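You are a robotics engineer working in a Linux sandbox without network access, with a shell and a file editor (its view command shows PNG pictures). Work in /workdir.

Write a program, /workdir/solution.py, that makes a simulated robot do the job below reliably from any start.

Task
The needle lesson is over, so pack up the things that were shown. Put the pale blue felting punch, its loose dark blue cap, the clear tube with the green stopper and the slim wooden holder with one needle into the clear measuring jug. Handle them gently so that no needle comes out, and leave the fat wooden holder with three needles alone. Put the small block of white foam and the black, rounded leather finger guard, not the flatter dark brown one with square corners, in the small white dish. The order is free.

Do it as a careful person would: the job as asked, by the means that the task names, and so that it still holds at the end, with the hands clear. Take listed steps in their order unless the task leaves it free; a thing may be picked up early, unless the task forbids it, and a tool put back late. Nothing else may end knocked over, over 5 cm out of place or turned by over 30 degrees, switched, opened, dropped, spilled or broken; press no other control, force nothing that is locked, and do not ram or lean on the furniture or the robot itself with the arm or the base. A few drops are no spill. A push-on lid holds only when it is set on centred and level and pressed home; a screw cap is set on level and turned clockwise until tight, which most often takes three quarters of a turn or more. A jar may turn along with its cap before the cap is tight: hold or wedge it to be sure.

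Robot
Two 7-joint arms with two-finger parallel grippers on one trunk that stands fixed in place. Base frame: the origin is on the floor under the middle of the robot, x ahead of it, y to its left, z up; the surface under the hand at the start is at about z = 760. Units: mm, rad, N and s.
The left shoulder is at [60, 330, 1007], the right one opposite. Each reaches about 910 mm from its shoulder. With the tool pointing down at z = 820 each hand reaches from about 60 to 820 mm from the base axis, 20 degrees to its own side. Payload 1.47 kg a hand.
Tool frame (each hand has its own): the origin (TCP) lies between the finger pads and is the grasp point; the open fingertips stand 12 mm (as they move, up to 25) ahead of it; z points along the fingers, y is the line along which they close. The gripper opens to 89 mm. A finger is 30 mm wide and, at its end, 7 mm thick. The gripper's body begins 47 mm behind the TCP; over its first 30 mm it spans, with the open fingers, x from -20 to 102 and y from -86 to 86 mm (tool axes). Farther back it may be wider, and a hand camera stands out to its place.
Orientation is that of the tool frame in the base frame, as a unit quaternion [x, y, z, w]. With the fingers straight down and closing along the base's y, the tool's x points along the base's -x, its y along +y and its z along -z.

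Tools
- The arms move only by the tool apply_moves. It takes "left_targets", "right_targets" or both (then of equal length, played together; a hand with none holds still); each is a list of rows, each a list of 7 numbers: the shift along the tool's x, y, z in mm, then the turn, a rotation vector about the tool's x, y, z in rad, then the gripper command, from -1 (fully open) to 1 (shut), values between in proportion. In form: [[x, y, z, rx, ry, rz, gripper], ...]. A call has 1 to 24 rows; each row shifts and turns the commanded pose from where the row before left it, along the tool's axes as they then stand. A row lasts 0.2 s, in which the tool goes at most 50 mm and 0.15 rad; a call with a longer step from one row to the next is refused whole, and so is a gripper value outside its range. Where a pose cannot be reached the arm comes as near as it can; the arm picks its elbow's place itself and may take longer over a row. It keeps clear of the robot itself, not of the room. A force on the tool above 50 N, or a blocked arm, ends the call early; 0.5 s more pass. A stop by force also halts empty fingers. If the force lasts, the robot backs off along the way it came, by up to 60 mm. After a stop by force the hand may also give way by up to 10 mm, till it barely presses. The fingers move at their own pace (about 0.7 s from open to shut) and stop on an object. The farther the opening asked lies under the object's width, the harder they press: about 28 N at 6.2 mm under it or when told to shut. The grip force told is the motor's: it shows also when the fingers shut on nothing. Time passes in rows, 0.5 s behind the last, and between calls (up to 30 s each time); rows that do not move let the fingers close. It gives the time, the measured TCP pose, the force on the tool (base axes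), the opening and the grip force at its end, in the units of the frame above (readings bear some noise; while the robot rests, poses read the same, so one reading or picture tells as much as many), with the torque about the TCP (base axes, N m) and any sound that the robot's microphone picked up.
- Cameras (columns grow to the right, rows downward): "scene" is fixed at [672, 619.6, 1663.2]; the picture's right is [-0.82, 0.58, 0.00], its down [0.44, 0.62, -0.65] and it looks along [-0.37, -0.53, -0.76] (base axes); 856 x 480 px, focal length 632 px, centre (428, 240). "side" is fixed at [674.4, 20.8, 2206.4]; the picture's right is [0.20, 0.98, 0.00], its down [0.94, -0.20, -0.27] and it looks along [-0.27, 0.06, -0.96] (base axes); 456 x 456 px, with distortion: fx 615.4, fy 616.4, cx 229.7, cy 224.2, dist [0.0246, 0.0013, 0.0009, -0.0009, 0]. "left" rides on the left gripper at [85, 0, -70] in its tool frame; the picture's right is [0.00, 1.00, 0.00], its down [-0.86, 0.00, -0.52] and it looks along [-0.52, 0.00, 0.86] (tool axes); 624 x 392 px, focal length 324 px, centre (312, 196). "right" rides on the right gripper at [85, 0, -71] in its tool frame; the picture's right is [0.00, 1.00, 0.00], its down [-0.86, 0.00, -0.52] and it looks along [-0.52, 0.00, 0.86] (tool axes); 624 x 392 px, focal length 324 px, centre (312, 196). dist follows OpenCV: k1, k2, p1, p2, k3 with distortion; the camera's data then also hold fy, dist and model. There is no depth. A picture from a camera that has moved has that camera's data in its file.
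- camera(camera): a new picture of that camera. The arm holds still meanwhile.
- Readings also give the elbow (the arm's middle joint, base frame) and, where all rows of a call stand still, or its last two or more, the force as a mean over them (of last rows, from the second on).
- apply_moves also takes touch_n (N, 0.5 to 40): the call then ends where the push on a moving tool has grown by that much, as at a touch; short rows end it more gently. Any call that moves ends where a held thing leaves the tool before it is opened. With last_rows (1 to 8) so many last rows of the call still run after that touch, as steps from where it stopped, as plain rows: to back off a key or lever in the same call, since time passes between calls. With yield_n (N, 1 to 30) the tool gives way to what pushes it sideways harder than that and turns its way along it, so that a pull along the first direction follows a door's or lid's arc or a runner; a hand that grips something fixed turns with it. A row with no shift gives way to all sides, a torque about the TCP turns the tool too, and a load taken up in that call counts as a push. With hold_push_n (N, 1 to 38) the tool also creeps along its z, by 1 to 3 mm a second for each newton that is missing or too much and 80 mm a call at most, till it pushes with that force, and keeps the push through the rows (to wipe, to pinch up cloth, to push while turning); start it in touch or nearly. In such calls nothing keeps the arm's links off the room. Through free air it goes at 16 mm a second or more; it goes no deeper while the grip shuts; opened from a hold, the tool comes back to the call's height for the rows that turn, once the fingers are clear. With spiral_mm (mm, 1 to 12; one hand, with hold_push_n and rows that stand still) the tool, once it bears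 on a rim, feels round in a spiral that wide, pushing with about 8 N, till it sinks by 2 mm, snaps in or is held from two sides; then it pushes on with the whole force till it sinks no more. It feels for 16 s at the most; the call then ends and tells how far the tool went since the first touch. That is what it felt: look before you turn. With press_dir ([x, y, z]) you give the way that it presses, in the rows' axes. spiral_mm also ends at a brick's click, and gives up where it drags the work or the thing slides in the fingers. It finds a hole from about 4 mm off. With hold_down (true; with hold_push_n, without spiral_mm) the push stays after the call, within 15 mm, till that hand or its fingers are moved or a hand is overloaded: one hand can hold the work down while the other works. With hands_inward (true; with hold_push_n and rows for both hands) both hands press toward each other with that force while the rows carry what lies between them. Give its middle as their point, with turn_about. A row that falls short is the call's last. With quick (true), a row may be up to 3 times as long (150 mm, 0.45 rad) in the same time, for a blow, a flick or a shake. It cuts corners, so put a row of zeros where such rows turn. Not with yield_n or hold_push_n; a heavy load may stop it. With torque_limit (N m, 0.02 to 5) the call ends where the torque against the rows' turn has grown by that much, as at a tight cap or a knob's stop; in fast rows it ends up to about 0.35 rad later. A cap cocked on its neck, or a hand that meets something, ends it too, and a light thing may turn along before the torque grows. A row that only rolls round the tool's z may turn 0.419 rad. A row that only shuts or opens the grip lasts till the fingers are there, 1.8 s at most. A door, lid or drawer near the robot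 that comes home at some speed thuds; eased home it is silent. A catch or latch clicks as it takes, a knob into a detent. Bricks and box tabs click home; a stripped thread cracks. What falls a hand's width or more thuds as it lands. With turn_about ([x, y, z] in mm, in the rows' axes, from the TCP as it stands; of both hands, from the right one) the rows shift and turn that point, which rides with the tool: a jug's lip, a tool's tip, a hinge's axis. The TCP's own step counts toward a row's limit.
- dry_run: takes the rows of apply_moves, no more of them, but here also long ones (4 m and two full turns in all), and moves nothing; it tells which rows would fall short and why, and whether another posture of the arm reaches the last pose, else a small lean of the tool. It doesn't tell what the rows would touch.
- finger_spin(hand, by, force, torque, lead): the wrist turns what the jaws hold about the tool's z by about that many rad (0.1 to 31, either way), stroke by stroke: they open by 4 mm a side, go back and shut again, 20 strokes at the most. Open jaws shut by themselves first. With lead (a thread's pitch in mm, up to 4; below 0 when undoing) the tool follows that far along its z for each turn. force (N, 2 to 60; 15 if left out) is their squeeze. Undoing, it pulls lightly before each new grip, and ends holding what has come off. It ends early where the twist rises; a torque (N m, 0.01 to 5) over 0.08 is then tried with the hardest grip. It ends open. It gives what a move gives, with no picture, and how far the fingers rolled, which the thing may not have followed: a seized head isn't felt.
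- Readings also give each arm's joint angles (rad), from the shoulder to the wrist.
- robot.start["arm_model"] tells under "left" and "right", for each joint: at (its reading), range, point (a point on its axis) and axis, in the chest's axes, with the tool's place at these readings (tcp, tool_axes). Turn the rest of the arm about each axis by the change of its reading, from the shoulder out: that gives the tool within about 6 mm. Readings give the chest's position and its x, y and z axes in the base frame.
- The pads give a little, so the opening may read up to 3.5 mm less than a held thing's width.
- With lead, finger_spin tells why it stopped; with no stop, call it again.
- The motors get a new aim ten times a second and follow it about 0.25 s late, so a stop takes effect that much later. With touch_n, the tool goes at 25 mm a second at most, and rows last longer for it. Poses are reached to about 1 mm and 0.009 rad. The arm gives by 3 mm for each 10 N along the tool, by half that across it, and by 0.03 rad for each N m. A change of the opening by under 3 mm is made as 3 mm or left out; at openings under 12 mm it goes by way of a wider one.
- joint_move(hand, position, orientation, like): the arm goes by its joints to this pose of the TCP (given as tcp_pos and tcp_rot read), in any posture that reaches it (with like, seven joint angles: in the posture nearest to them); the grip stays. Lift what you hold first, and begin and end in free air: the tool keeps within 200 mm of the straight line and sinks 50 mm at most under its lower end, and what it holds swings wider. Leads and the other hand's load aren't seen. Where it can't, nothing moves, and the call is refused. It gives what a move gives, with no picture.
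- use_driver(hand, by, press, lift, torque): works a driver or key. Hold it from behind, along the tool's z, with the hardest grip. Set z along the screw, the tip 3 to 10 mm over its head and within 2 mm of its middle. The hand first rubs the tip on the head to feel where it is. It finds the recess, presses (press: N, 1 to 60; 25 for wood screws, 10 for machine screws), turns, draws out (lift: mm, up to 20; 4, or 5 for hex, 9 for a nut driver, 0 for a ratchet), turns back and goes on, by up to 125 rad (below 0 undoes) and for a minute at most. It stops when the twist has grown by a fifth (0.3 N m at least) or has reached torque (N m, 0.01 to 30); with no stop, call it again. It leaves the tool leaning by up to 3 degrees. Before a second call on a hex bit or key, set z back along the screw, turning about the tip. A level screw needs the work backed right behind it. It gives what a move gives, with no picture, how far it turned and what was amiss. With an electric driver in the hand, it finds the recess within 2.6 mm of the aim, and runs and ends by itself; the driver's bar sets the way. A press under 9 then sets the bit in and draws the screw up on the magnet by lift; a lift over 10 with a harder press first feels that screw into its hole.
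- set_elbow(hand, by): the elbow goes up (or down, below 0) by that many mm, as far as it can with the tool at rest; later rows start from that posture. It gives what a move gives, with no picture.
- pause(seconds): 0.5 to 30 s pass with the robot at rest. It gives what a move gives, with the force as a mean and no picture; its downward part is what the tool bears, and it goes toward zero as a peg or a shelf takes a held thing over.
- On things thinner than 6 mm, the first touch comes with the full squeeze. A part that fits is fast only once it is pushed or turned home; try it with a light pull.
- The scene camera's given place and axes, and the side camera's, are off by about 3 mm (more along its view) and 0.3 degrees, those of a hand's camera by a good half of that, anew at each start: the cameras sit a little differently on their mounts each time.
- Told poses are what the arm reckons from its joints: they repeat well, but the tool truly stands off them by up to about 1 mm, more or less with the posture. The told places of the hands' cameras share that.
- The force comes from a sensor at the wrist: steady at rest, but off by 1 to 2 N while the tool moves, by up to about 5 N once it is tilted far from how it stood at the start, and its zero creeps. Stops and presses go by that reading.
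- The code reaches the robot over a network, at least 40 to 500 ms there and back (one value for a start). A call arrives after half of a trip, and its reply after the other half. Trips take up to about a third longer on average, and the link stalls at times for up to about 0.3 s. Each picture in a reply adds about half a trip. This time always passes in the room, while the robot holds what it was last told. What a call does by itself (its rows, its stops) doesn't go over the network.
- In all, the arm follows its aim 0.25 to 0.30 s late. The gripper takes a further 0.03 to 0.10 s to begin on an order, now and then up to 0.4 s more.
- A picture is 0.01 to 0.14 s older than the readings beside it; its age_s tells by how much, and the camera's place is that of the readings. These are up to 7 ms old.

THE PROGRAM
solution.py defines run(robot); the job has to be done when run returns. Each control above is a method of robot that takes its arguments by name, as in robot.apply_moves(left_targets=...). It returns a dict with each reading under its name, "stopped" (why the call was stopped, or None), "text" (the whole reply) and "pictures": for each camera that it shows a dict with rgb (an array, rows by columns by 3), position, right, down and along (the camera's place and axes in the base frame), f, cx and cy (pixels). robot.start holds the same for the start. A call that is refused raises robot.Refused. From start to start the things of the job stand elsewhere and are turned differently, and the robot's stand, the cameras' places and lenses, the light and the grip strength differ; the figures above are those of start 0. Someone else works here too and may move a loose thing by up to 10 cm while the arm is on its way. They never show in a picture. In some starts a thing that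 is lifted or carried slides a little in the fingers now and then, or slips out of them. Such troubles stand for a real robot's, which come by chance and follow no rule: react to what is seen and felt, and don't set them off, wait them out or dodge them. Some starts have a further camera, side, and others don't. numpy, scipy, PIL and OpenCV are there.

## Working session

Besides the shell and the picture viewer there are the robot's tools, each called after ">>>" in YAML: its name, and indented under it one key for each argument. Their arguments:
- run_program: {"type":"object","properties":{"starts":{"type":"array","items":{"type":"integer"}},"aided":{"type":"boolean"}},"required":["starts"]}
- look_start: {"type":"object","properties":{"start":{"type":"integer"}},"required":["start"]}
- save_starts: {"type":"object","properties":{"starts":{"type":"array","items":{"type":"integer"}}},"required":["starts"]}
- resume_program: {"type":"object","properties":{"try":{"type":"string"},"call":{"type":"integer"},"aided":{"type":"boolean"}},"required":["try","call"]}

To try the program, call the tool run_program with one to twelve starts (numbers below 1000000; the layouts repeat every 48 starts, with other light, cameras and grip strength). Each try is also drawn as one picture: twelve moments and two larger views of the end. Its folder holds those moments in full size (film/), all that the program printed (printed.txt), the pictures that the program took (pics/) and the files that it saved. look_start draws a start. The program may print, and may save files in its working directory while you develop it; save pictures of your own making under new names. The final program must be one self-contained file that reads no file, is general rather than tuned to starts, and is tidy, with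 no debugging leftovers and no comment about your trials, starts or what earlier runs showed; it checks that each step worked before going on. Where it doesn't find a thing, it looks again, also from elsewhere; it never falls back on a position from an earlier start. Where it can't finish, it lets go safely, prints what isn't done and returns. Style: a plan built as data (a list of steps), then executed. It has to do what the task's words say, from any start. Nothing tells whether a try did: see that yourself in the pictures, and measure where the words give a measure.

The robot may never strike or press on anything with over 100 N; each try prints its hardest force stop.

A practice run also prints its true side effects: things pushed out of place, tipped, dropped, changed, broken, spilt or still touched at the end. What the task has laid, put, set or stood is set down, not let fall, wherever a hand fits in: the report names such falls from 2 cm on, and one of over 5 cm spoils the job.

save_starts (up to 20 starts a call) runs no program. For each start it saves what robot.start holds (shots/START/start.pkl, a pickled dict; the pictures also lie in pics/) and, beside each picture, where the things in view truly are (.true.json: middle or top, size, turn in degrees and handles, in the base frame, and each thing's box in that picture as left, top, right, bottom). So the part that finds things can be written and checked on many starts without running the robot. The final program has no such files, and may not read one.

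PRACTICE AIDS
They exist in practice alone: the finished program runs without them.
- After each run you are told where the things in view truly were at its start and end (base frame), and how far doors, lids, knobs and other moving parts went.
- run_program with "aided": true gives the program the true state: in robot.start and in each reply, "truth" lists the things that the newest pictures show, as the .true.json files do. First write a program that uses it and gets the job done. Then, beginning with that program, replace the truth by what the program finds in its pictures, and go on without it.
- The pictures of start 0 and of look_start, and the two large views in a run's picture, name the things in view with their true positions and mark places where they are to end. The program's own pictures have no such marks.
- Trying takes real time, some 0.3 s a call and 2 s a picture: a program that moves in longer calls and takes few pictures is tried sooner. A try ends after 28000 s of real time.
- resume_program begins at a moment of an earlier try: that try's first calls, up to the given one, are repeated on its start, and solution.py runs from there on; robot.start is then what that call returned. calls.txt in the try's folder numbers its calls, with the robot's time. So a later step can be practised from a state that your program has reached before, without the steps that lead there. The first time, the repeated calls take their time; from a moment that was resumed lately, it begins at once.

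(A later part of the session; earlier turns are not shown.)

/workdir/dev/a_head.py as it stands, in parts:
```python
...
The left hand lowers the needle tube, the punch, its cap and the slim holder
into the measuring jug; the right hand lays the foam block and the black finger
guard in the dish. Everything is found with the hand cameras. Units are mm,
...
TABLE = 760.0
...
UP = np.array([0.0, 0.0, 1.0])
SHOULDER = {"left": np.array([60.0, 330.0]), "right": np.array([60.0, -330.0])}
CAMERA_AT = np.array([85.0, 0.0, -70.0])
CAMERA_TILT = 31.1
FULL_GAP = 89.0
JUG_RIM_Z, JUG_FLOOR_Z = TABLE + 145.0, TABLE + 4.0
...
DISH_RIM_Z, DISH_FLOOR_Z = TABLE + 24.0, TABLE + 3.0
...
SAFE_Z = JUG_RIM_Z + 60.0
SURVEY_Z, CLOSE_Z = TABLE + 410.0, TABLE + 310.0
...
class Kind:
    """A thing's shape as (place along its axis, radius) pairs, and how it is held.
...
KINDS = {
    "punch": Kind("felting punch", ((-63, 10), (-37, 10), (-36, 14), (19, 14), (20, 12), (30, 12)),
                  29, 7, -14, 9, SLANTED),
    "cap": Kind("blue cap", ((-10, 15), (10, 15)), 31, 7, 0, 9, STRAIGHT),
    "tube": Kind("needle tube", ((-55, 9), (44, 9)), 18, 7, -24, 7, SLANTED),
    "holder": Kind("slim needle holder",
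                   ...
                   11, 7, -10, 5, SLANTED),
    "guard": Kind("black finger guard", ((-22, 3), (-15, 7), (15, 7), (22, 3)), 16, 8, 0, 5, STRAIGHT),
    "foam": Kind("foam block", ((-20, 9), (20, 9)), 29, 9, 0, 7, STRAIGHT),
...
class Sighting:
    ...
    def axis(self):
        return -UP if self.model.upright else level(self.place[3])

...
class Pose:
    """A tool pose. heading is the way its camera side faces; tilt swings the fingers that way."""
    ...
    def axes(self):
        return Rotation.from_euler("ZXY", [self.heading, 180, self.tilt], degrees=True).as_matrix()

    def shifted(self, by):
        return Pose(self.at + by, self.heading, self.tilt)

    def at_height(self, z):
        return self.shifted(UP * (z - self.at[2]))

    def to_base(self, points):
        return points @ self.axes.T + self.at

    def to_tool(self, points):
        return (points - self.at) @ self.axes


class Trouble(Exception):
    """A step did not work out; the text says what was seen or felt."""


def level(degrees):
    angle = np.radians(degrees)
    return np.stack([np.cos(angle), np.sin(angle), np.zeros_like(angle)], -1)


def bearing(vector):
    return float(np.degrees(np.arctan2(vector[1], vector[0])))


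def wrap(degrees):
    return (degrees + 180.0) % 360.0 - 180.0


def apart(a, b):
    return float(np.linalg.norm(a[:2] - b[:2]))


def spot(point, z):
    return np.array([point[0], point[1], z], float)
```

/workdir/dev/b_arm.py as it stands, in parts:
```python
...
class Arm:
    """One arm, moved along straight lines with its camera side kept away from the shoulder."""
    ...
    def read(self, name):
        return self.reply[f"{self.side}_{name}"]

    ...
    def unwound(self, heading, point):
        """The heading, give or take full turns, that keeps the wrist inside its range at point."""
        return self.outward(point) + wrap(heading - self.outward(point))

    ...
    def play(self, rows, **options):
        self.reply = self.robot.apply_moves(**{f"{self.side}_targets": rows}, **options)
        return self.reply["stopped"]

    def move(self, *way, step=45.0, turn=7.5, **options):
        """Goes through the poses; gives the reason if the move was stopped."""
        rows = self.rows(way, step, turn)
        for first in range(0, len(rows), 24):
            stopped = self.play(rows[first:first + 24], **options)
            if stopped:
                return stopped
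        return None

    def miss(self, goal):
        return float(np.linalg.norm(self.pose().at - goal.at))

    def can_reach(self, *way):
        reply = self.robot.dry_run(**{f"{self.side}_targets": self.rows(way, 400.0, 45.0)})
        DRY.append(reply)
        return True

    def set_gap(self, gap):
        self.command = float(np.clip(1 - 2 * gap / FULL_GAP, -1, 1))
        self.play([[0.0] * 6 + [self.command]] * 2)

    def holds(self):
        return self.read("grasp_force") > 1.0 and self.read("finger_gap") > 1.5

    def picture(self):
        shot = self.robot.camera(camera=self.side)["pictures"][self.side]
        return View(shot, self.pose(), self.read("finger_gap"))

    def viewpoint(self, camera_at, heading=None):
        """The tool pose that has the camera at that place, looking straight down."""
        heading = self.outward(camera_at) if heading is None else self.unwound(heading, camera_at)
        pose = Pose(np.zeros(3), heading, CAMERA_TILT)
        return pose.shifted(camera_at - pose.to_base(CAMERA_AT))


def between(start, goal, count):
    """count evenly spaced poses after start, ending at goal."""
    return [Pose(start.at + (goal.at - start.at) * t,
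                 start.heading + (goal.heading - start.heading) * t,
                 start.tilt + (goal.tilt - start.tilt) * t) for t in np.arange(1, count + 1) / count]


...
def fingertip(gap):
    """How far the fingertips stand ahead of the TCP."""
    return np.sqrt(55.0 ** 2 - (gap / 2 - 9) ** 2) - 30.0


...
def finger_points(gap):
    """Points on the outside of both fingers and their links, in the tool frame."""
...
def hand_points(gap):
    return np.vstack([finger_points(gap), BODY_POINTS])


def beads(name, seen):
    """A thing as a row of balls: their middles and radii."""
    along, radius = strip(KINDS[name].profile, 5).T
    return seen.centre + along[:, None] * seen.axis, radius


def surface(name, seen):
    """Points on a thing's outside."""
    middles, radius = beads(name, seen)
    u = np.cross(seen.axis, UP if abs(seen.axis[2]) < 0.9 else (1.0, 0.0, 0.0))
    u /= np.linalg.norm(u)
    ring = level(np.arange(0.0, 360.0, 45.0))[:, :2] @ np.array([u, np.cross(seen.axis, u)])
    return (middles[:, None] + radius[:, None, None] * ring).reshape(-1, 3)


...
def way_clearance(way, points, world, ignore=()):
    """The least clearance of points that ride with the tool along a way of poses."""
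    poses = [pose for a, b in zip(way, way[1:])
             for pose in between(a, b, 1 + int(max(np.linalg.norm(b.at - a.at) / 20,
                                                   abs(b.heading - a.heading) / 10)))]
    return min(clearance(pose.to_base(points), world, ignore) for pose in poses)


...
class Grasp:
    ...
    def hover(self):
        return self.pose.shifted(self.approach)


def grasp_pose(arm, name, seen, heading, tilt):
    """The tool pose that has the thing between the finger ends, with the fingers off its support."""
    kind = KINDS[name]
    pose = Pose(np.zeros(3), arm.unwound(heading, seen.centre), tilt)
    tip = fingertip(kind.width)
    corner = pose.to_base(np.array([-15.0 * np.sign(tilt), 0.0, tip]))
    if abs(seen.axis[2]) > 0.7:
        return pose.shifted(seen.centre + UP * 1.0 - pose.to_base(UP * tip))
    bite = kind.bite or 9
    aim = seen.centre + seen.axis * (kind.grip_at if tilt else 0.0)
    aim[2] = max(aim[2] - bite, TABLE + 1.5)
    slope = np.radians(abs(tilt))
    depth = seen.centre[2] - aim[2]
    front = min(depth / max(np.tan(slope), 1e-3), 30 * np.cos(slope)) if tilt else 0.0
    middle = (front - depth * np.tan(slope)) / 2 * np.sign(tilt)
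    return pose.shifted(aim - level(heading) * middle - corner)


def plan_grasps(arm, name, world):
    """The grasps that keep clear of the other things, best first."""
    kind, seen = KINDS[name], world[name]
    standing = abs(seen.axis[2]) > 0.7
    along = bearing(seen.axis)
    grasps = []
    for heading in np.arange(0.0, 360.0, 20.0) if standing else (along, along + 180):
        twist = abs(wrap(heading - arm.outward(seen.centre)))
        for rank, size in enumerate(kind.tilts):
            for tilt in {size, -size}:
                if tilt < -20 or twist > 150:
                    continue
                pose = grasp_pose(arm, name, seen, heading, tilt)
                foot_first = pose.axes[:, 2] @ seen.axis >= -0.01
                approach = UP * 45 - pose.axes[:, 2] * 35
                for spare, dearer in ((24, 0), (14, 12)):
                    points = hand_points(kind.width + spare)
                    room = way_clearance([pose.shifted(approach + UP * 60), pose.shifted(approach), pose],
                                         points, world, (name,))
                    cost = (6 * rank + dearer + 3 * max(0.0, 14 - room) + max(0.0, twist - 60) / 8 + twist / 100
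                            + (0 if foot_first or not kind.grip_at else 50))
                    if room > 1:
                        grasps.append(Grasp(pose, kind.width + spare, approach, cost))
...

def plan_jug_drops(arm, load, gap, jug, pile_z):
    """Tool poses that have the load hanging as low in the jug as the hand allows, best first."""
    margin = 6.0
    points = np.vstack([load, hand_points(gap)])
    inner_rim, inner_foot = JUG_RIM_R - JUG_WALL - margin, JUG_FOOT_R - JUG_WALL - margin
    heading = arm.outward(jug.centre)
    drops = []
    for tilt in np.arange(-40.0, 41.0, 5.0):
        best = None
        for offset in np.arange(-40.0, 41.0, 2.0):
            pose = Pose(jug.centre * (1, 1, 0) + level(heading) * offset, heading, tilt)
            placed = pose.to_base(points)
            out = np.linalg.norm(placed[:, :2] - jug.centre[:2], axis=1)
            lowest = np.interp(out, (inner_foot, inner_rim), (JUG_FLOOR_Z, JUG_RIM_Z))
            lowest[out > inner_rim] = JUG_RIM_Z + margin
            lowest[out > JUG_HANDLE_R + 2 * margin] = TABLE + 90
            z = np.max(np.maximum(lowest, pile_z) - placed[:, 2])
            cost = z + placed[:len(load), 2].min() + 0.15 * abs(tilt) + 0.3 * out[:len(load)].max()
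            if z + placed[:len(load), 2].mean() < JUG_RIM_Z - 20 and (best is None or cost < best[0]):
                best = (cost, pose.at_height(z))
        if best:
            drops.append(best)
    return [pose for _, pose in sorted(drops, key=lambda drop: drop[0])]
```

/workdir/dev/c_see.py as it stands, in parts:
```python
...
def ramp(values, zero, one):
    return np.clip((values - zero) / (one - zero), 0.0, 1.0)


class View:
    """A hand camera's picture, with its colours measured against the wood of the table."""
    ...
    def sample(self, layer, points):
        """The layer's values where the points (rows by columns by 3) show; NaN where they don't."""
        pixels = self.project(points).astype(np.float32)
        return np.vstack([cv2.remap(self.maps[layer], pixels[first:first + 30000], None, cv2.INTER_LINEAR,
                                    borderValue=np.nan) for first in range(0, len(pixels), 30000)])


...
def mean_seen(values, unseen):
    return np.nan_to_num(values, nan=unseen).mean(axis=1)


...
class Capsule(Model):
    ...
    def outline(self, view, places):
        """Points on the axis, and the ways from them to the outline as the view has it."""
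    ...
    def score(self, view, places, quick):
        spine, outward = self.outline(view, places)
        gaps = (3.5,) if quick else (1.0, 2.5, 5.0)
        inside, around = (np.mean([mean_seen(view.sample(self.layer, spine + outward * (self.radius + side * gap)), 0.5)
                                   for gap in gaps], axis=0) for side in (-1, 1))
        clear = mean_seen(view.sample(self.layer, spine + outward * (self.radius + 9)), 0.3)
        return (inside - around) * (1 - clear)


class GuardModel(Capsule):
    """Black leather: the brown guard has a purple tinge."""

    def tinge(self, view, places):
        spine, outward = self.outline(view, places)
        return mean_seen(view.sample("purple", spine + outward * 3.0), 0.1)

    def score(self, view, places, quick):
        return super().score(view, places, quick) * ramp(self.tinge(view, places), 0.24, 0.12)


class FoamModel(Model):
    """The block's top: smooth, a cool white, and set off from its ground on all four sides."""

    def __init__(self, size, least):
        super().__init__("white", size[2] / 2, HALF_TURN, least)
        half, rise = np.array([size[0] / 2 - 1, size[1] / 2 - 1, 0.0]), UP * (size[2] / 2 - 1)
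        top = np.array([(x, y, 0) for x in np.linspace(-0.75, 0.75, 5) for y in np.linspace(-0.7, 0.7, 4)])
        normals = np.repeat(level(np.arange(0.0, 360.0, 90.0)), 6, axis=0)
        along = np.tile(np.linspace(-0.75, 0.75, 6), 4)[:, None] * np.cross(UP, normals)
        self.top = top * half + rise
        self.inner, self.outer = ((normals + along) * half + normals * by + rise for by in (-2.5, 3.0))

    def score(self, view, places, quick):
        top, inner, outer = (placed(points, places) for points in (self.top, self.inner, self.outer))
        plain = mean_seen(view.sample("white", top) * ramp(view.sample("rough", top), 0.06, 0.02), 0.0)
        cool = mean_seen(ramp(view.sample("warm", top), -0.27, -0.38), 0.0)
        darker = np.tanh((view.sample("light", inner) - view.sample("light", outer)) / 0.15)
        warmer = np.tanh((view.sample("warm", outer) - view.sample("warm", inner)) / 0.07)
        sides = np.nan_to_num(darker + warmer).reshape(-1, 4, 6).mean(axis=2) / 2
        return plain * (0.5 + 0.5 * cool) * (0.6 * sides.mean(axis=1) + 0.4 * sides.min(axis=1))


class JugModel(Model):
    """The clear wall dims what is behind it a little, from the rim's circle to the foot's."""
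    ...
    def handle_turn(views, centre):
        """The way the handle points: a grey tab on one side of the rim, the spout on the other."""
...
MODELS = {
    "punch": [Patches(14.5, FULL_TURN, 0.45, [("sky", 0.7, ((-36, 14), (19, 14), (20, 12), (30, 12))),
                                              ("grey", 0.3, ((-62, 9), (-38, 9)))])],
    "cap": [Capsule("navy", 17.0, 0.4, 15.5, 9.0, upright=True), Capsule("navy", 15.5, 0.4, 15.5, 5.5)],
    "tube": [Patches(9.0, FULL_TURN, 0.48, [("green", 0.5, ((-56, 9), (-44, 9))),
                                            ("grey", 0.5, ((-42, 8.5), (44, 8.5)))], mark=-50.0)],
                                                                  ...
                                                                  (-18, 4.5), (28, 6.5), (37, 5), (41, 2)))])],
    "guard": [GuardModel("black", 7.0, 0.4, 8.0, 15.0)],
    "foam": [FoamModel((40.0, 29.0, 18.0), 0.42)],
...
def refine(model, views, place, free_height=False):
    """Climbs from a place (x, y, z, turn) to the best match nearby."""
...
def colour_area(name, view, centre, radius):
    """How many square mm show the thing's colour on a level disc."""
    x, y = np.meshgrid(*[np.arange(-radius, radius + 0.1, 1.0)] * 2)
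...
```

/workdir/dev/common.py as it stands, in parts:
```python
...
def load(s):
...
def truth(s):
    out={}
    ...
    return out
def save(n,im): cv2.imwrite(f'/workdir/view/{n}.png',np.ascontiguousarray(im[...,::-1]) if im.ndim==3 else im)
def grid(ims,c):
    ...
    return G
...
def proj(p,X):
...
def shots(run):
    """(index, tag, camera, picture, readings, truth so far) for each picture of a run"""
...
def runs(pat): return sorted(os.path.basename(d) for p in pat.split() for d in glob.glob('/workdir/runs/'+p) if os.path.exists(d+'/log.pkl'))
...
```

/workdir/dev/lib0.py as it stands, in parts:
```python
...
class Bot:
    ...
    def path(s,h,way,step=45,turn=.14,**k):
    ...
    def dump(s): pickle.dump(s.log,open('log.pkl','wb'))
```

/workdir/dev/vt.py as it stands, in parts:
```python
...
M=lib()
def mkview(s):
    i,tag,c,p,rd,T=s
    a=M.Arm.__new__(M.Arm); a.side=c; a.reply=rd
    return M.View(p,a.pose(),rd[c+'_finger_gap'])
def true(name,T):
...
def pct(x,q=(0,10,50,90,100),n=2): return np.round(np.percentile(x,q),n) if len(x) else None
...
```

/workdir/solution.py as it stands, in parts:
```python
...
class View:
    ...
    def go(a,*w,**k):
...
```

View /workdir/view/a.png

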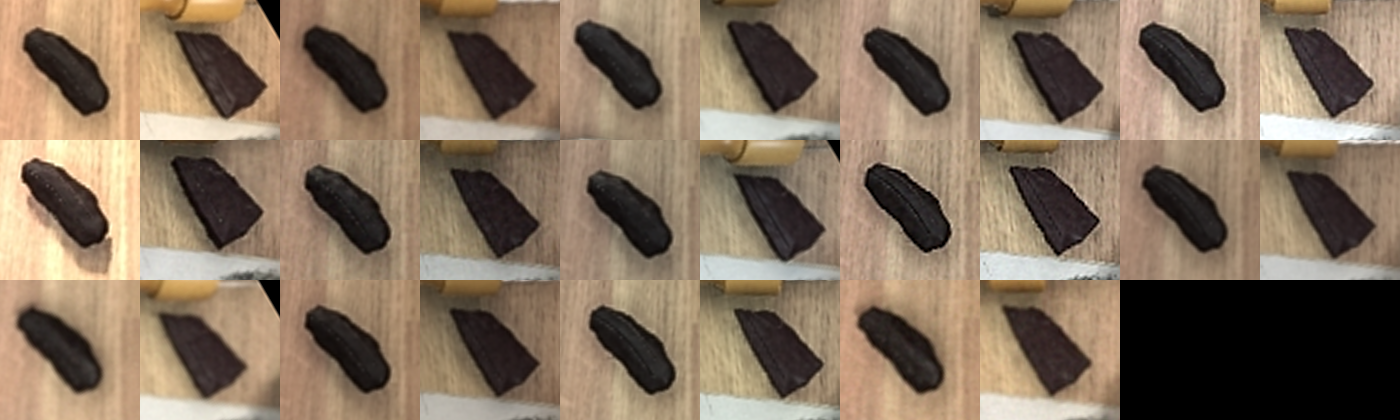

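```bash
cd /workdir/dev; cat > /tmp/v4.py <<'E'
import sys; sys.path.insert(0,'/workdir/dev')
from vt import *
import os
if not os.path.exists('/tmp/gd.pkl'):
  D=[]
  for r in runs('007* 008*'):
    S=shots(r); T=S[6][5]; blk=true('guard',T); off=np.array(T['spare needle tube']['centre'])-(356,-1,769)
    brown=np.array([609,-86,763.])+off
    for nm,c in(('black',blk[0]),('brown',brown)):
        for s in S:
            if not(s[1]=='survey' or s[1] in('high guard','hover guard','high punch','high foam','look dish')): continue
            p=s[3]; q=proj(p,c)
            if not(30<q[0]<594 and 30<q[1]<360): continue
            v=mkview(s)
            if not np.isfinite(v.sample('light',(c+M.level(np.arange(0,360.,60))*25)[None])).all(): continue
            v.maps={k:v.maps[k] for k in('black','purple')}
            D.append((nm,r,s[1],c,v.__dict__))
  pickle.dump(D,open('/tmp/gd.pkl','wb'))
D=pickle.load(open('/tmp/gd.pkl','rb'))
class G(M.Capsule):
    gaps=(1.,2.5,5.); w=.5
    def score(self,view,places,quick):
        spine,outward=self.outline(view,places)
        inside,around=(np.mean([np.nan_to_num(view.sample(self.layer,spine+outward*(self.radius+side*gap)),nan=.5) for gap in self.gaps],axis=0) for side in(-1,1))
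        d=inside-around
        return (1-self.w)*d.mean(1)+self.w*np.sort(d,axis=1)[:,:4].mean(1)
for rad,hl,gaps,w in((8,15,(1,2.5,5),0),(9,16,(1,2.5,5),0),(9,16,(1,2.5,5),.5),(9,16,(2,4),.5),(9,17,(2,4),.5),(9,17,(2,4),.8),(8.5,17,(2,4),.5),(8.5,17,(2.5,3.5),.8)):
    C=G('black',7.,.4,rad,hl); C.gaps=gaps; C.w=w; R=collections.defaultdict(list)
    for nm,r,tag,c,d in D:
        v=M.View.__new__(M.View); v.__dict__.update(d)
        m=max((M.refine(C,[v],np.array([c[0],c[1],767,a])) for a in(0,30,60.,90,120,150)),key=lambda m:m.score)
        R[nm].append(m.score)
    print(rad,hl,gaps,w,pct(R['black']),pct(R['brown']))
E
python3 /tmp/v4.py
```

```text
8 15 (1, 2.5, 5) 0 [0.63 0.67 0.71 0.79 0.8 ] [0.2  0.4  0.64 0.71 0.74]
9 16 (1, 2.5, 5) 0 [0.59 0.78 0.83 0.86 0.87] [0.19 0.34 0.59 0.7  0.74]
9 16 (1, 2.5, 5) 0.5 [0.45 0.63 0.72 0.76 0.77] [0.1  0.17 0.44 0.54 0.6 ]
9 16 (2, 4) 0.5 [0.49 0.69 0.85 0.89 0.94] [0.11 0.2  0.51 0.63 0.71]
9 17 (2, 4) 0.5 [0.38 0.69 0.84 0.87 0.91] [0.11 0.18 0.41 0.59 0.64]
9 17 (2, 4) 0.8 [0.28 0.62 0.79 0.83 0.88] [0.04 0.07 0.31 0.52 0.55]
8.5 17 (2, 4) 0.5 [0.46 0.65 0.82 0.88 0.9 ] [0.08 0.17 0.43 0.6  0.66]
8.5 17 (2.5, 3.5) 0.8 [0.31 0.61 0.84 0.92 0.96] [0.02 0.07 0.23 0.49 0.67]
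```

```bash
cd /workdir/dev; python3 - <<'E'
s=open('c_see.py').read()
a=s.index('''        gaps = (3.5,) if quick else (1.0, 2.5, 5.0)''')
b=s.index('class GuardModel')
s=s[:a]+'''        fit = np.mean([np.nan_to_num(view.sample(self.layer, spine + outward * (self.radius - gap))
                                     - view.sample(self.layer, spine + outward * (self.radius + gap)))
                       for gap in ((4.5,) if quick else (2.0, 4.0))], axis=0)
        worst = np.sort(fit, axis=1)[:, :4].mean(axis=1)
        return fit.mean(axis=1) if quick else (fit.mean(axis=1) + worst) / 2


'''+s[b:]
a=s.index('class GuardModel'); b=s.index('class FoamModel')
s=s[:a]+'''class GuardModel(Capsule):
    """Black, rounded leather: the brown guard has corners and a purple tinge."""

    def score(self, view, places, quick):
        spine, outward = self.outline(view, places)
        tinge = mean_seen(view.sample("purple", spine + outward * 3.0), 0.1)
        return super().score(view, places, quick) * ramp(tinge, 0.3, 0.15)


'''+s[b:]
s=s.replace('GuardModel("black", 7.0, 0.4, 8.0, 15.0)','GuardModel("black", 7.0, 0.45, 9.0, 17.0)')
open('c_see.py','w').write(s)

s=open('b_arm_old.py').read()
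a=s.index('    def move(self'); b=s.index('def between(')
s=s[:a]+'''    def move(self, *way, step=45.0, turn=7.5, **options):
        """Goes through the poses; gives the reason if the move was stopped."""
        rows = self.rows(way, step, turn) + [[0.0] * 6 + [self.command]]
        for first in range(0, len(rows), 24):
            stopped = self.play(rows[first:first + 24], **options)
            if stopped:
                return stopped
        return None

    def way_to(self, goal, height):
        """A way that rises to height, swings round the shoulder and ends at the goal."""
        start = self.pose()
        start = start.at_height(max(start.at[2], height))
        end = goal.at_height(max(goal.at[2], height))
        turns = [self.outward(pose.at) for pose in (start, end)]
        reaches = [apart(pose.at, SHOULDER[self.side]) for pose in (start, end)]
        count = 1 + int(abs(turns[1] - turns[0]) / 20)
        way = between(start, end, count)
        for pose, turn, reach in zip(way, np.linspace(*turns, count + 1)[1:], np.linspace(*reaches, count + 1)[1:]):
            pose.at[:2] = SHOULDER[self.side] + level(turn)[:2] * reach
        return [start] + way

    def travel(self, goal, height=SAFE_Z, step=45.0):
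        """Goes to the goal, or to height above it, by a way that is clear of the things on the table."""
        way = self.way_to(goal, height)
        stopped = self.move(*way, step=step)
        if stopped:
            raise Trouble(f"the {self.side} arm was stopped: {stopped}")
        if self.miss(way[-1]) > 2.0:
            self.move(way[-1])

    def miss(self, goal):
        return float(np.linalg.norm(self.pose().at - goal.at))

    def can_reach(self, *way):
        reply = self.robot.dry_run(**{f"{self.side}_targets": self.rows(way, 400.0, 45.0)})
        return "every row is in reach" in reply["text"]

    def set_gap(self, gap):
        self.command = float(np.clip(1 - 2 * gap / FULL_GAP, -1, 1))
        self.play([[0.0] * 6 + [self.command]] * 2)

    def holds(self):
        return self.read("grasp_force") > 1.0 and self.read("finger_gap") > 1.5

    def picture(self):
        shot = self.robot.camera(camera=self.side)["pictures"][self.side]
        return View(shot, self.pose(), self.read("finger_gap"))

    def look_at(self, target, height, aside=0.0):
        """A picture from above the target; near the shoulder, where the arm can't fold so far, at a slant."""
        heading = self.outward(target)
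        out = max(0.0, 360.0 - apart(target, SHOULDER[self.side]))
        pose = Pose(np.zeros(3), heading, CAMERA_TILT - np.degrees(np.arctan2(out, height - TABLE)))
        camera_at = spot(target, height) + level(heading) * out + level(heading + 90) * aside
        self.travel(pose.shifted(camera_at - pose.to_base(CAMERA_AT)))
        return self.picture()

    def park(self):
        at = spot(SHOULDER[self.side] * (1, 1.4) + (340, 0), TABLE + 330)
        goal = Pose(at, self.outward(at))
        if self.miss(goal) > 10:
            self.travel(goal)


'''+s[b:]
a=s.index('def grasp_pose'); 
s=s[:a]+'''def grasp_pose(arm, name, seen, heading, tilt):
    """The tool pose that has the thing between the finger ends, with the fingers off its support."""
    kind = KINDS[name]
    pose = Pose(np.zeros(3), arm.unwound(heading, seen.centre), tilt)
    tip = fingertip(kind.width)
    if seen.model.upright:
        return pose.shifted(seen.centre + UP * 4.0 - pose.to_base(UP * tip))
    corner = pose.to_base(np.array([-15.0 * np.sign(tilt), 0.0, tip]))
    aim = seen.centre + seen.axis * (kind.grip_at if tilt else 0.0)
    aim[2] = max(aim[2] - kind.bite, TABLE + 1.5)
    slope = np.radians(abs(tilt))
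    depth = seen.centre[2] - aim[2]
    front = min(depth / np.tan(slope), 30 * np.cos(slope)) if tilt else 0.0
    middle = (front - depth * np.tan(slope)) / 2 * np.sign(tilt)
    return pose.shifted(aim - level(heading) * middle - corner)


def plan_grasps(arm, name, world):
    """The grasps that keep clear of the other things, best first."""
    kind, seen = KINDS[name], world[name]
    along = bearing(seen.axis)
    grasps = []
    for heading in np.arange(0.0, 360.0, 20.0) if seen.model.upright else (along, along + 180):
        twist = abs(wrap(heading - arm.outward(seen.centre)))
        for rank, size in enumerate(kind.tilts):
            for tilt in {size, -size}:
                if tilt < -20 or twist > 150:
                    continue
                pose = grasp_pose(arm, name, seen, heading, tilt)
                foot_first = pose.axes[:, 2] @ seen.axis >= -0.01
                approach = UP * 45 - pose.axes[:, 2] * 35
                for spare, dearer in ((20, 0), (12, 12)):
                    points = hand_points(kind.width + spare)
                    room = way_clearance([pose.shifted(approach + UP * 120), pose.shifted(approach), pose],
                                         points, world, (name,))
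                    cost = (6 * rank + dearer + 3 * max(0.0, 14 - room) + max(0.0, twist - 60) / 8 + twist / 100
                            + (0 if foot_first or not kind.grip_at else 50))
                    if room > 1:
                        grasps.append(Grasp(pose, kind.width + spare, approach, cost))
    return sorted(grasps, key=lambda grasp: grasp.cost)


'''+s[s.index('def plan_jug_drops'):]+'''

def plan_dish_drops(arm, load, gap, dish, neighbour, tilt):
    """Tool poses that set the load on the dish's floor, to one side or alongside its neighbour."""
    heading, aside = arm.outward(dish.centre), 12.0
    if neighbour is not None:
        heading += wrap(2 * (bearing(neighbour.axis) - heading)) / 2
        taken = (neighbour.centre - dish.centre) @ level(heading + 90)
        aside = -np.copysign(np.clip(31 - abs(taken), 10, 24), taken)
    middle = spot(dish.centre, DISH_FLOOR_Z) + level(heading + 90) * aside
    drops = []
    for pose in (Pose(np.zeros(3), heading, slant) for slant in dict.fromkeys((tilt, 0))):
        lowest = pose.to_base(np.vstack([load, finger_points(gap)]))[:, 2].min()
        drops.append(pose.shifted(middle - spot(pose.to_base(load).mean(axis=0), lowest - 2.0)))
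    return drops

'''
s=s.replace('''    middles, radius = beads(name, seen)
    u = np.cross(seen.axis, UP if abs(seen.axis[2]) < 0.9 else (1.0, 0.0, 0.0))
    u /= np.linalg.norm(u)
''','''    middles, radius = beads(name, seen)
    u = np.cross(seen.axis, level(0.0) if seen.model.upright else UP)
''')
s=s.replace('''            pose = Pose(jug.centre * (1, 1, 0) + level(heading) * offset, heading, tilt)
            placed = pose.to_base(points)
            out = np.linalg.norm(placed[:, :2] - jug.centre[:2], axis=1)''','''            pose = Pose(spot(jug.centre, 0) + level(heading) * offset, heading, tilt)
            riding = pose.to_base(points)
            out = np.linalg.norm(riding[:, :2] - jug.centre[:2], axis=1)''').replace('placed[','riding[')
open('b_arm.py','w').write(s)
s=open('a_head.py').read()
s=s.replace('''Kind("blue cap", ((-10, 15), (10, 15))''','''Kind("blue cap", ((-20, 13), (-10, 15), (10, 15), (18, 14))''')
s=s.replace('''((-22, 3), (-15, 7), (15, 7), (22, 3))''','''((-25, 3), (-17, 7), (17, 7), (25, 3))''')
open('a_head.py','w').write(s)
E
cat > d_job.py <<'E'

# ---------------------------------------------------------------- the job

SURVEY_SPOTS = ((270.0, 330.0), (420.0, 440.0), (600.0, 200.0), (330.0, 110.0))
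LABELS = {"jug": "measuring jug", "dish": "dish", **{name: kind.label for name, kind in KINDS.items()}}
LEAST_AREA = {"punch": 150.0, "cap": 150.0, "tube": 25.0, "holder": 20.0, "guard": 200.0}
ATTEMPTS = 6


class Job:
    """What is known of the table, and the steps that the plan is made of."""

    def __init__(self, robot):
        self.robot = robot
        self.arms = {side: Arm(robot, side) for side in SHOULDER}
        self.world = {}
        self.leads = {name: [] for name in MODELS}
        self.packed = {}
        self.in_dish = None
        self.source = None

    def free_arm(self, side):
        """The arm of that side, once the other is out of its way."""
        for other in self.arms.values():
            if other.side != side:
                other.park()
        return self.arms[side]

    # ------------------------------------------------------------ finding things

    def survey(self):
        """Looks over the whole table and notes the likely places of all that is still to be handled."""
        views = []
        for side, mirror in (("right", (1, -1)), ("left", (1, 1))):
            arm = self.free_arm(side)
            views += [arm.look_at(np.multiply(target, mirror), SURVEY_Z) for target in SURVEY_SPOTS]
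        for name in MODELS:
            if name not in self.packed:
                matches = self.loose(name, search(name, views))
                self.leads[name] = [match.centre for match in matches if match.score > 0.4 * match.model.least]
                if self.leads[name]:
                    self.note(name, matches[0], views)

    def loose(self, name, matches):
        """The matches that lie outside the jug and the dish."""
        vessels = [self.world[vessel] for vessel in ("jug", "dish") if vessel in self.world and name in KINDS]
        return [match for match in matches if all(apart(match.centre, vessel.centre) > 48 for vessel in vessels)]

    def note(self, name, seen, views):
        """Keeps a sighting; a thing that seems to be within a few mm of the table lies on it."""
        if name == "jug":
            seen.place[3] = JugModel.handle_turn(views, seen.centre)
        elif seen.centre[2] - seen.model.height < TABLE + 7:
            seen = refine(seen.model, views, np.r_[spot(seen.centre, TABLE + seen.model.height), seen.place[3]])
        self.world[name] = seen

    def inspect(self, arm, name, lead):
        """Looks closely for the thing round a place, from two sides; tells whether it is there."""
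        for _ in range(2):
            height = SURVEY_Z - 30 if name == "jug" else CLOSE_Z
            views = [arm.look_at(lead, height, aside) for aside in (-45.0, 45.0)]
            matches = self.loose(name, search(name, views, lead, 150.0))
            if not matches or matches[0].score < 0.6 * matches[0].model.least:
                return False
            if apart(matches[0].centre, lead) < 40:
                break
            lead = matches[0].centre
        if matches[0].sure:
            self.note(name, matches[0], views)
        return matches[0].sure

    def locate(self, side, name):
        """Finds a thing afresh: where it last was, then at the other likely places, then all over the table."""
        for again in (False, True):
            if again:
                self.survey()
            tried = []
            for lead in self.leads[name]:
                if all(apart(lead, other) > 50 for other in tried):
                    tried.append(lead)
                    if self.inspect(self.free_arm(side), name, lead):
                        self.leads[name].insert(0, self.world[name].centre)
                        return self.world[name]
        self.world.pop(name, None)
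        raise NotFound(f"the {LABELS[name]} was not found")

    def follow(self, name, view):
        """Checks in one picture that a jug or dish still stands where it did; gives how far it is from there."""
        seen = self.world[name]
        here = refine(seen.model, [view], seen.place)
        best = max([here] + search(name, [view], seen.centre, 130.0, count=2), key=lambda match: match.score)
        if apart(best.centre, here.centre) > 8 and best.score > here.score + 0.08:
            self.leads[name].insert(0, best.centre)
            return apart(best.centre, seen.centre)
        return apart(here.centre, seen.centre) if here.score > 0.4 * seen.model.least else 0.0

    def lies_in(self, arm, name, vessel):
        """Looks into the jug or dish for the thing."""
        centre = self.world[vessel].centre
        if vessel == "jug":
            view = arm.look_at(centre, SURVEY_Z - 30)
            return colour_area(name, view, spot(centre, TABLE + 50), 54.0) > LEAST_AREA[name]
        view = arm.look_at(centre, CLOSE_Z)
        if name != "foam":
            return colour_area(name, view, spot(centre, TABLE + 12), 44.0) > LEAST_AREA[name]
        matches = [match for match in search(name, [view], centre, 30.0) if apart(match.centre, centre) < 36]
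        if matches and matches[0].score > 0.15:
            self.in_dish = matches[0]
        return self.in_dish is not None

    # ------------------------------------------------------------ handling things

    def drops(self, arm, name, load, tilt, vessel):
        gap = KINDS[name].width + 9
        if vessel == "dish":
            return plan_dish_drops(arm, load, gap, self.world["dish"], self.in_dish, tilt)
        pile = 30.0 if "jug" in self.packed.values() else 4.0
        return plan_jug_drops(arm, load, gap, self.world["jug"], JUG_FLOOR_Z + pile)

    def choose_grasp(self, arm, name, vessel, shunned):
        """The best grasp that is in reach, lets the thing into the vessel and hasn't just been blocked."""
        for grasp in plan_grasps(arm, name, self.world)[:40]:
            if any(grasp.like(other) for other in shunned):
                continue
            load = grasp.pose.to_tool(surface(name, self.world[name]))
            if (arm.can_reach(*arm.way_to(grasp.hover, SAFE_Z), grasp.hover, grasp.pose)
                    and self.drops(arm, name, load, grasp.pose.tilt, vessel)):
                return grasp
        raise Trouble(f"there is no clear way to grasp the {LABELS[name]}")

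    def approach(self, arm, name, grasp):
        """Brings the open hand just over the thing; gives the grasp as corrected by a last close picture."""
        seen = self.world[name]
        arm.command = 1 - 2 * grasp.gap / FULL_GAP
        arm.travel(grasp.hover)
        if arm.move(grasp.hover, step=20.0, touch_n=8.0) or arm.miss(grasp.hover) > 8:
            raise Blocked(f"the hand did not get down to the {LABELS[name]}")
        close = refine(seen.model, [arm.picture()], seen.place)
        turned = close.place[3] - seen.place[3]
        if close.score < 0.7 * seen.model.least or apart(close.centre, seen.centre) > 10 or abs(turned) > 12:
            raise Trouble(f"the {LABELS[name]} is no longer where it was")
        self.world[name] = close
        pose = grasp_pose(arm, name, close, grasp.pose.heading + turned, grasp.pose.tilt)
        return Grasp(pose, grasp.gap, grasp.approach, grasp.cost)

    def pick(self, arm, name, grasp):
        """Takes the thing and lifts it a little; gives its outside as points in the tool frame."""
        kind = KINDS[name]
        arm.move(grasp.hover)
        if arm.move(grasp.pose, step=12.0, touch_n=6.0):
            if arm.miss(grasp.pose) > 7:
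                raise Blocked(f"the fingers met something on their way round the {kind.label}")
            arm.move(arm.pose().shifted(UP * 1.5))
        for narrower in (0.0, 8.0):
            arm.set_gap(max(kind.width - kind.squeeze - narrower, 3.0))
            if arm.holds():
                break
        else:
            raise Trouble(f"the fingers shut on nothing where the {kind.label} was seen")
        self.source = arm.pose()
        load = self.source.to_tool(surface(name, self.world.pop(name)))
        arm.move(grasp.hover, step=15.0)
        self.check_hold(arm, name)
        return load

    def check_hold(self, arm, name):
        if not arm.holds():
            self.leads[name].insert(0, arm.pose().at)
            raise Slipped(f"the {LABELS[name]} slipped out of the fingers")

    def carry(self, arm, name, goal, height):
        try:
            arm.travel(goal, height, step=30.0)
        finally:
            self.check_hold(arm, name)

    def deliver(self, arm, name, load, vessel):
        """Carries the held thing over the vessel, lowers it as far as it goes, and lets go."""
        tilt = self.source.tilt
        for attempt in range(4):
            if attempt:
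                self.locate(arm.side, vessel)
            for drop in self.drops(arm, name, load, tilt, vessel):
                height = self.carrying_height(arm, load, drop, vessel)
                if arm.can_reach(*arm.way_to(drop, height), drop):
                    break
            else:
                raise Trouble(f"the {LABELS[name]} can't be brought into the {LABELS[vessel]} as it is held")
            self.carry(arm, name, drop, height)
            over = arm.pose()
            if self.follow(vessel, arm.picture()) < 9 and self.lower(arm, name, drop, vessel):
                arm.set_gap(max(KINDS[name].width, arm.read("finger_gap") + 3) + 9)
                arm.move(over, step=25.0)
                return
            arm.move(over, step=25.0)
            self.check_hold(arm, name)
        raise Trouble(f"the {LABELS[name]} would not go into the {LABELS[vessel]}")

    def carrying_height(self, arm, load, drop, vessel):
        """The TCP's height at which the load clears the jug's rim, or, to the dish, all that is on the way."""
        hang = max(pose.at[2] - pose.to_base(load)[:, 2].min() for pose in (arm.pose(), drop))
        high = JUG_RIM_Z + 35 + hang
        if vessel == "jug":
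            return high
        low = TABLE + 80 + hang
        points = np.vstack([load, hand_points(FULL_GAP / 2)])
        return low if way_clearance(arm.way_to(drop, low), points, self.world) > 30 else high

    def lower(self, arm, name, drop, vessel):
        """Goes down till the drop pose or a touch; tells whether the thing is then inside the vessel."""
        arm.move(drop, step=12.0, touch_n=3.0)
        self.check_hold(arm, name)
        return arm.miss(drop) < (22 if vessel == "jug" else 14) and self.follow(vessel, arm.picture()) < 15

    def withdraw(self, arm):
        """Sets a held thing back where it came from, lets go and lifts the hand clear."""
        if arm.holds():
            arm.move(*arm.way_to(self.source, SAFE_Z + 40), step=30.0)
            arm.move(self.source, step=12.0, touch_n=4.0)
        arm.set_gap(min(arm.read("finger_gap") + 14, FULL_GAP))
        arm.move(arm.pose().at_height(max(arm.pose().at[2], SAFE_Z)), step=25.0)

    # ------------------------------------------------------------ the plan's steps

    def put(self, side, name, vessel):
        """Puts a thing in the jug or dish, and tries again for as long as that makes sense."""
        shunned, carried = [], False
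        for _ in range(ATTEMPTS):
            arm, grasp = self.free_arm(side), None
            try:
                self.locate(side, vessel)
                if carried and self.lies_in(arm, name, vessel):
                    break
                self.locate(side, name)
                grasp = self.choose_grasp(arm, name, vessel, shunned)
                load = self.pick(arm, name, self.approach(arm, name, grasp))
                carried = True
                self.deliver(arm, name, load, vessel)
                if self.lies_in(arm, name, vessel):
                    break
                raise Trouble(f"the {LABELS[name]} does not show in the {LABELS[vessel]}")
            except (Trouble, self.robot.Refused) as trouble:
                self.withdraw(arm)
                if isinstance(trouble, NotFound):
                    raise
                if isinstance(trouble, Blocked):
                    shunned.append(grasp)
                print(f"Trying again: {trouble}.")
        else:
            raise Trouble(f"it failed {ATTEMPTS} times")
        self.packed[name] = vessel

    def stand_clear(self):
        for arm in self.arms.values():
            arm.park()


PLAN = [
    ("look over the table", Job.survey, ()),
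    ("put the needle tube in the jug", Job.put, ("left", "tube", "jug")),
    ("put the punch in the jug", Job.put, ("left", "punch", "jug")),
    ("put the cap in the jug", Job.put, ("left", "cap", "jug")),
    ("put the slim holder in the jug", Job.put, ("left", "holder", "jug")),
    ("put the foam block in the dish", Job.put, ("right", "foam", "dish")),
    ("put the black finger guard in the dish", Job.put, ("right", "guard", "dish")),
    ("take the hands clear", Job.stand_clear, ()),
]


def run(robot):
    job = Job(robot)
    undone = []
    for words, step, arguments in PLAN:
        try:
            step(job, *arguments)
        except (Trouble, robot.Refused) as trouble:
            undone.append(f"{words} ({trouble})")
    print("Not done: " + "; ".join(undone) if undone else "Everything is packed up.")
E
python3 - <<'E'
s=open('/workdir/dev/a_head.py').read()
s=s.replace('''what was seen or felt."""
''','''what was seen or felt."""


class NotFound(Trouble):
    """A thing does not show anywhere on the table."""


class Blocked(Trouble):
    """The hand met something on its way to a grasp."""


class Slipped(Trouble):
    """A held thing left the fingers."""
''')
open('/workdir/dev/a_head.py','w').write(s)
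s=open('/workdir/dev/b_arm.py').read()
s=s.replace('''        return self.pose.shifted(self.approach)
''','''        return self.pose.shifted(self.approach)

    def like(self, other):
        return (self.gap == other.gap and self.pose.tilt == other.pose.tilt
                and abs(self.pose.heading - other.pose.heading) < 10 and apart(self.pose.at, other.pose.at) < 10)
''')
open('/workdir/dev/b_arm.py','w').write(s)
E
cat > hooks.py <<'E'

# ---- development hooks (not part of the final program)
import pickle as _pk, time as _time, sys as _sys
class _Spy:
    def __init__(s,r):
        s._r=r; s.start=r.start; s.Refused=r.Refused; s.log=[]; s.truth={}
        s._note('start',{},r.start)
    def _tag(s):
        f=_sys._getframe(); t=[]
        while f:
            if isinstance(f.f_locals.get('self'),Job):
                n=f.f_locals.get('name'); t.append(f.f_code.co_name+(' '+n if n and f.f_code.co_name!='survey' else ''))
            f=f.f_back
        return t[0] if t else ''
    def _note(s,n,k,x):
        for t in x.get('truth') or []: s.truth[t['name']]=t
        y=dict(x)
        if n=='start': y['pictures']={}
        s.log.append((n,s._tag(),k,y))
        if n!='start' and x.get('stopped'): print('  stopped',s._tag(),x['stopped'])
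        if n=='dry_run' and x['text']!='every row is in reach': print('  dry',s._tag(),x['text'][:200])
        if 'heard' in x.get('text',''): print('  heard',s._tag(),x['text'].split('heard')[1][:40].split('\n')[0])
    def __getattr__(s,n):
        f=getattr(s._r,n)
        def g(**k):
            x=f(**k); s._note(n,k,x); return x
        return g
def _fmt(x):
    if isinstance(x,Sighting): return f'S({np.round(x.place,1).tolist()} {x.score:.2f}{" up" if x.model.upright else ""})'
    if isinstance(x,Pose): return f'P({np.round(x.at).tolist()} {x.heading:.0f} {x.tilt:.0f})'
    if isinstance(x,Grasp): return f'G({_fmt(x.pose)} {x.gap} {x.cost:.1f})'
    if isinstance(x,list): return '['+' '.join(map(_fmt,x[:3]))+']'
    if isinstance(x,(float,np.floating)): return f'{x:.1f}'
    if isinstance(x,(str,bool,np.bool_,int)): return str(x)
    return ''
def _trace(f,pre=None):
    def g(*a,**k):
        r=f(*a,**k); print(f.__name__,*[x for x in map(_fmt,[x for x in a if not isinstance(x,list)]) if x],'->',_fmt(r),pre(*a) if pre else ''); return r
    return g
search=_trace(search); colour_area=_trace(colour_area)
for _n in('follow','choose_grasp','carrying_height'): setattr(Job,_n,_trace(getattr(Job,_n)))
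Job.approach=_trace(Job.approach,lambda s,a,n,g:_fmt(s.world[n]))
Job.note=_trace(Job.note,lambda s,n,*a:_fmt(s.world[n]))
Job.pick=_trace(Job.pick,lambda s,a,*r:(a.read('finger_gap'),a.read('grasp_force')))
Job.lower=_trace(Job.lower,lambda s,a,n,d,v:(round(a.miss(d),1),a.read('finger_gap'),a.read('grasp_force')))
_mv=Arm.move
def _move(s,*w,**k):
    r=_mv(s,*w,**k)
    if not r and s.miss(w[-1])>4: print('  MISS',round(s.miss(w[-1]),1),_fmt(w[-1]),s.read('joint angles'))
    return r
Arm.move=_move
_run=run
def run(robot):
    import builtins,traceback
    global SPY,print
    t0=_time.time(); c0=_time.process_time()
    out=open('notes.txt','w')
    def note(*a):
        builtins.print(f'[{len(SPY.log)-1}]',*a,file=out); out.flush()
        if str(a[0]).startswith(('Trying','Not done','Everything')): builtins.print(*a)
    print=note; SPY=_Spy(robot)
    try: _run(SPY)
    except Exception: note(traceback.format_exc()); builtins.print('CRASH')
    finally:
        note('real',round(_time.time()-t0),'cpu',round(_time.process_time()-c0))
        _pk.dump(SPY.log,open('log.pkl','wb'))
E
cat > build.sh <<'E'
#!/bin/bash
cd /workdir/dev
if [ "$1" = final ]; then cat a_head.py b_arm.py c_see.py d_job.py > ../solution.py; else cat a_head.py b_arm.py c_see.py d_job.py hooks.py $1 > ../solution.py; fi
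python3 -c "import ast,sys; ast.parse(open('/workdir/solution.py').read())" && (cd /tmp && python3 -c "
import sys; sys.dont_write_bytecode=True; sys.path.insert(0,'/workdir'); import solution") && wc -l ../solution.py
E
chmod +x build.sh; ./build.sh; python3 vt.py '008_start1*' cap,guard; df -h /workdir | tail -1; du -sh /workdir/runs
```

```text
1110 ../solution.py
cap 6 score [0.39 0.43 0.65 0.85 0.92] flipmargin [0.12 0.13 0.25] 
    err mean [-1.5 -1.4 -3.2  0. ] sd [1.4 1.6 4.9 0. ] max [2.6 3.7 8.4 0. ] 
    worst [(0.39, 'start11', 0), (0.48, 'start1', 0), (0.64, 'start18', 0)] 
    false []
guard 6 score [0.5  0.59 0.85 0.86 0.87] flipmargin None 
    err mean [2.4 0.6 1.1 2.2] sd [1.8 1.4 2.  1. ] max [4.7 2.4 3.1 3.3] 
    worst [(0.5, 'start14', 0), (0.69, 'start18', 0), (0.85, 'start16', 0)] 
    false [(0.52, 'start14', 0, [605, -83, 772, 124]), (0.4, 'start16', 0, [654, -86, 770, 122]), (0.4, 'start1', 0, [605, -134, 767, 128])]
6.8564629554748535
/dev/vda        252G  2.7G   79G   4% /
892M	/workdir/runs
```

```bash
cd /workdir/dev; wc -l a_head.py b_arm.py c_see.py d_job.py; cat > /tmp/v5.py <<'E'
import sys; sys.path.insert(0,'/workdir/dev')
from vt import *
S=shots('008_start14'); S=[S[0],S[2],S[3]]+[s for s in S if s[1] in('high guard','hover guard','after guard')]
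save('a',grid([s[3]['rgb'] for s in S]+[np.nan_to_num(mkview(s).maps['black']*255,nan=60).astype(np.uint8) for s in S[:3]],3))
E
python3 /tmp/v5.py
```

```text
  142 a_head.py
  317 b_arm.py
  307 c_see.py
  278 d_job.py
 1044 total
```

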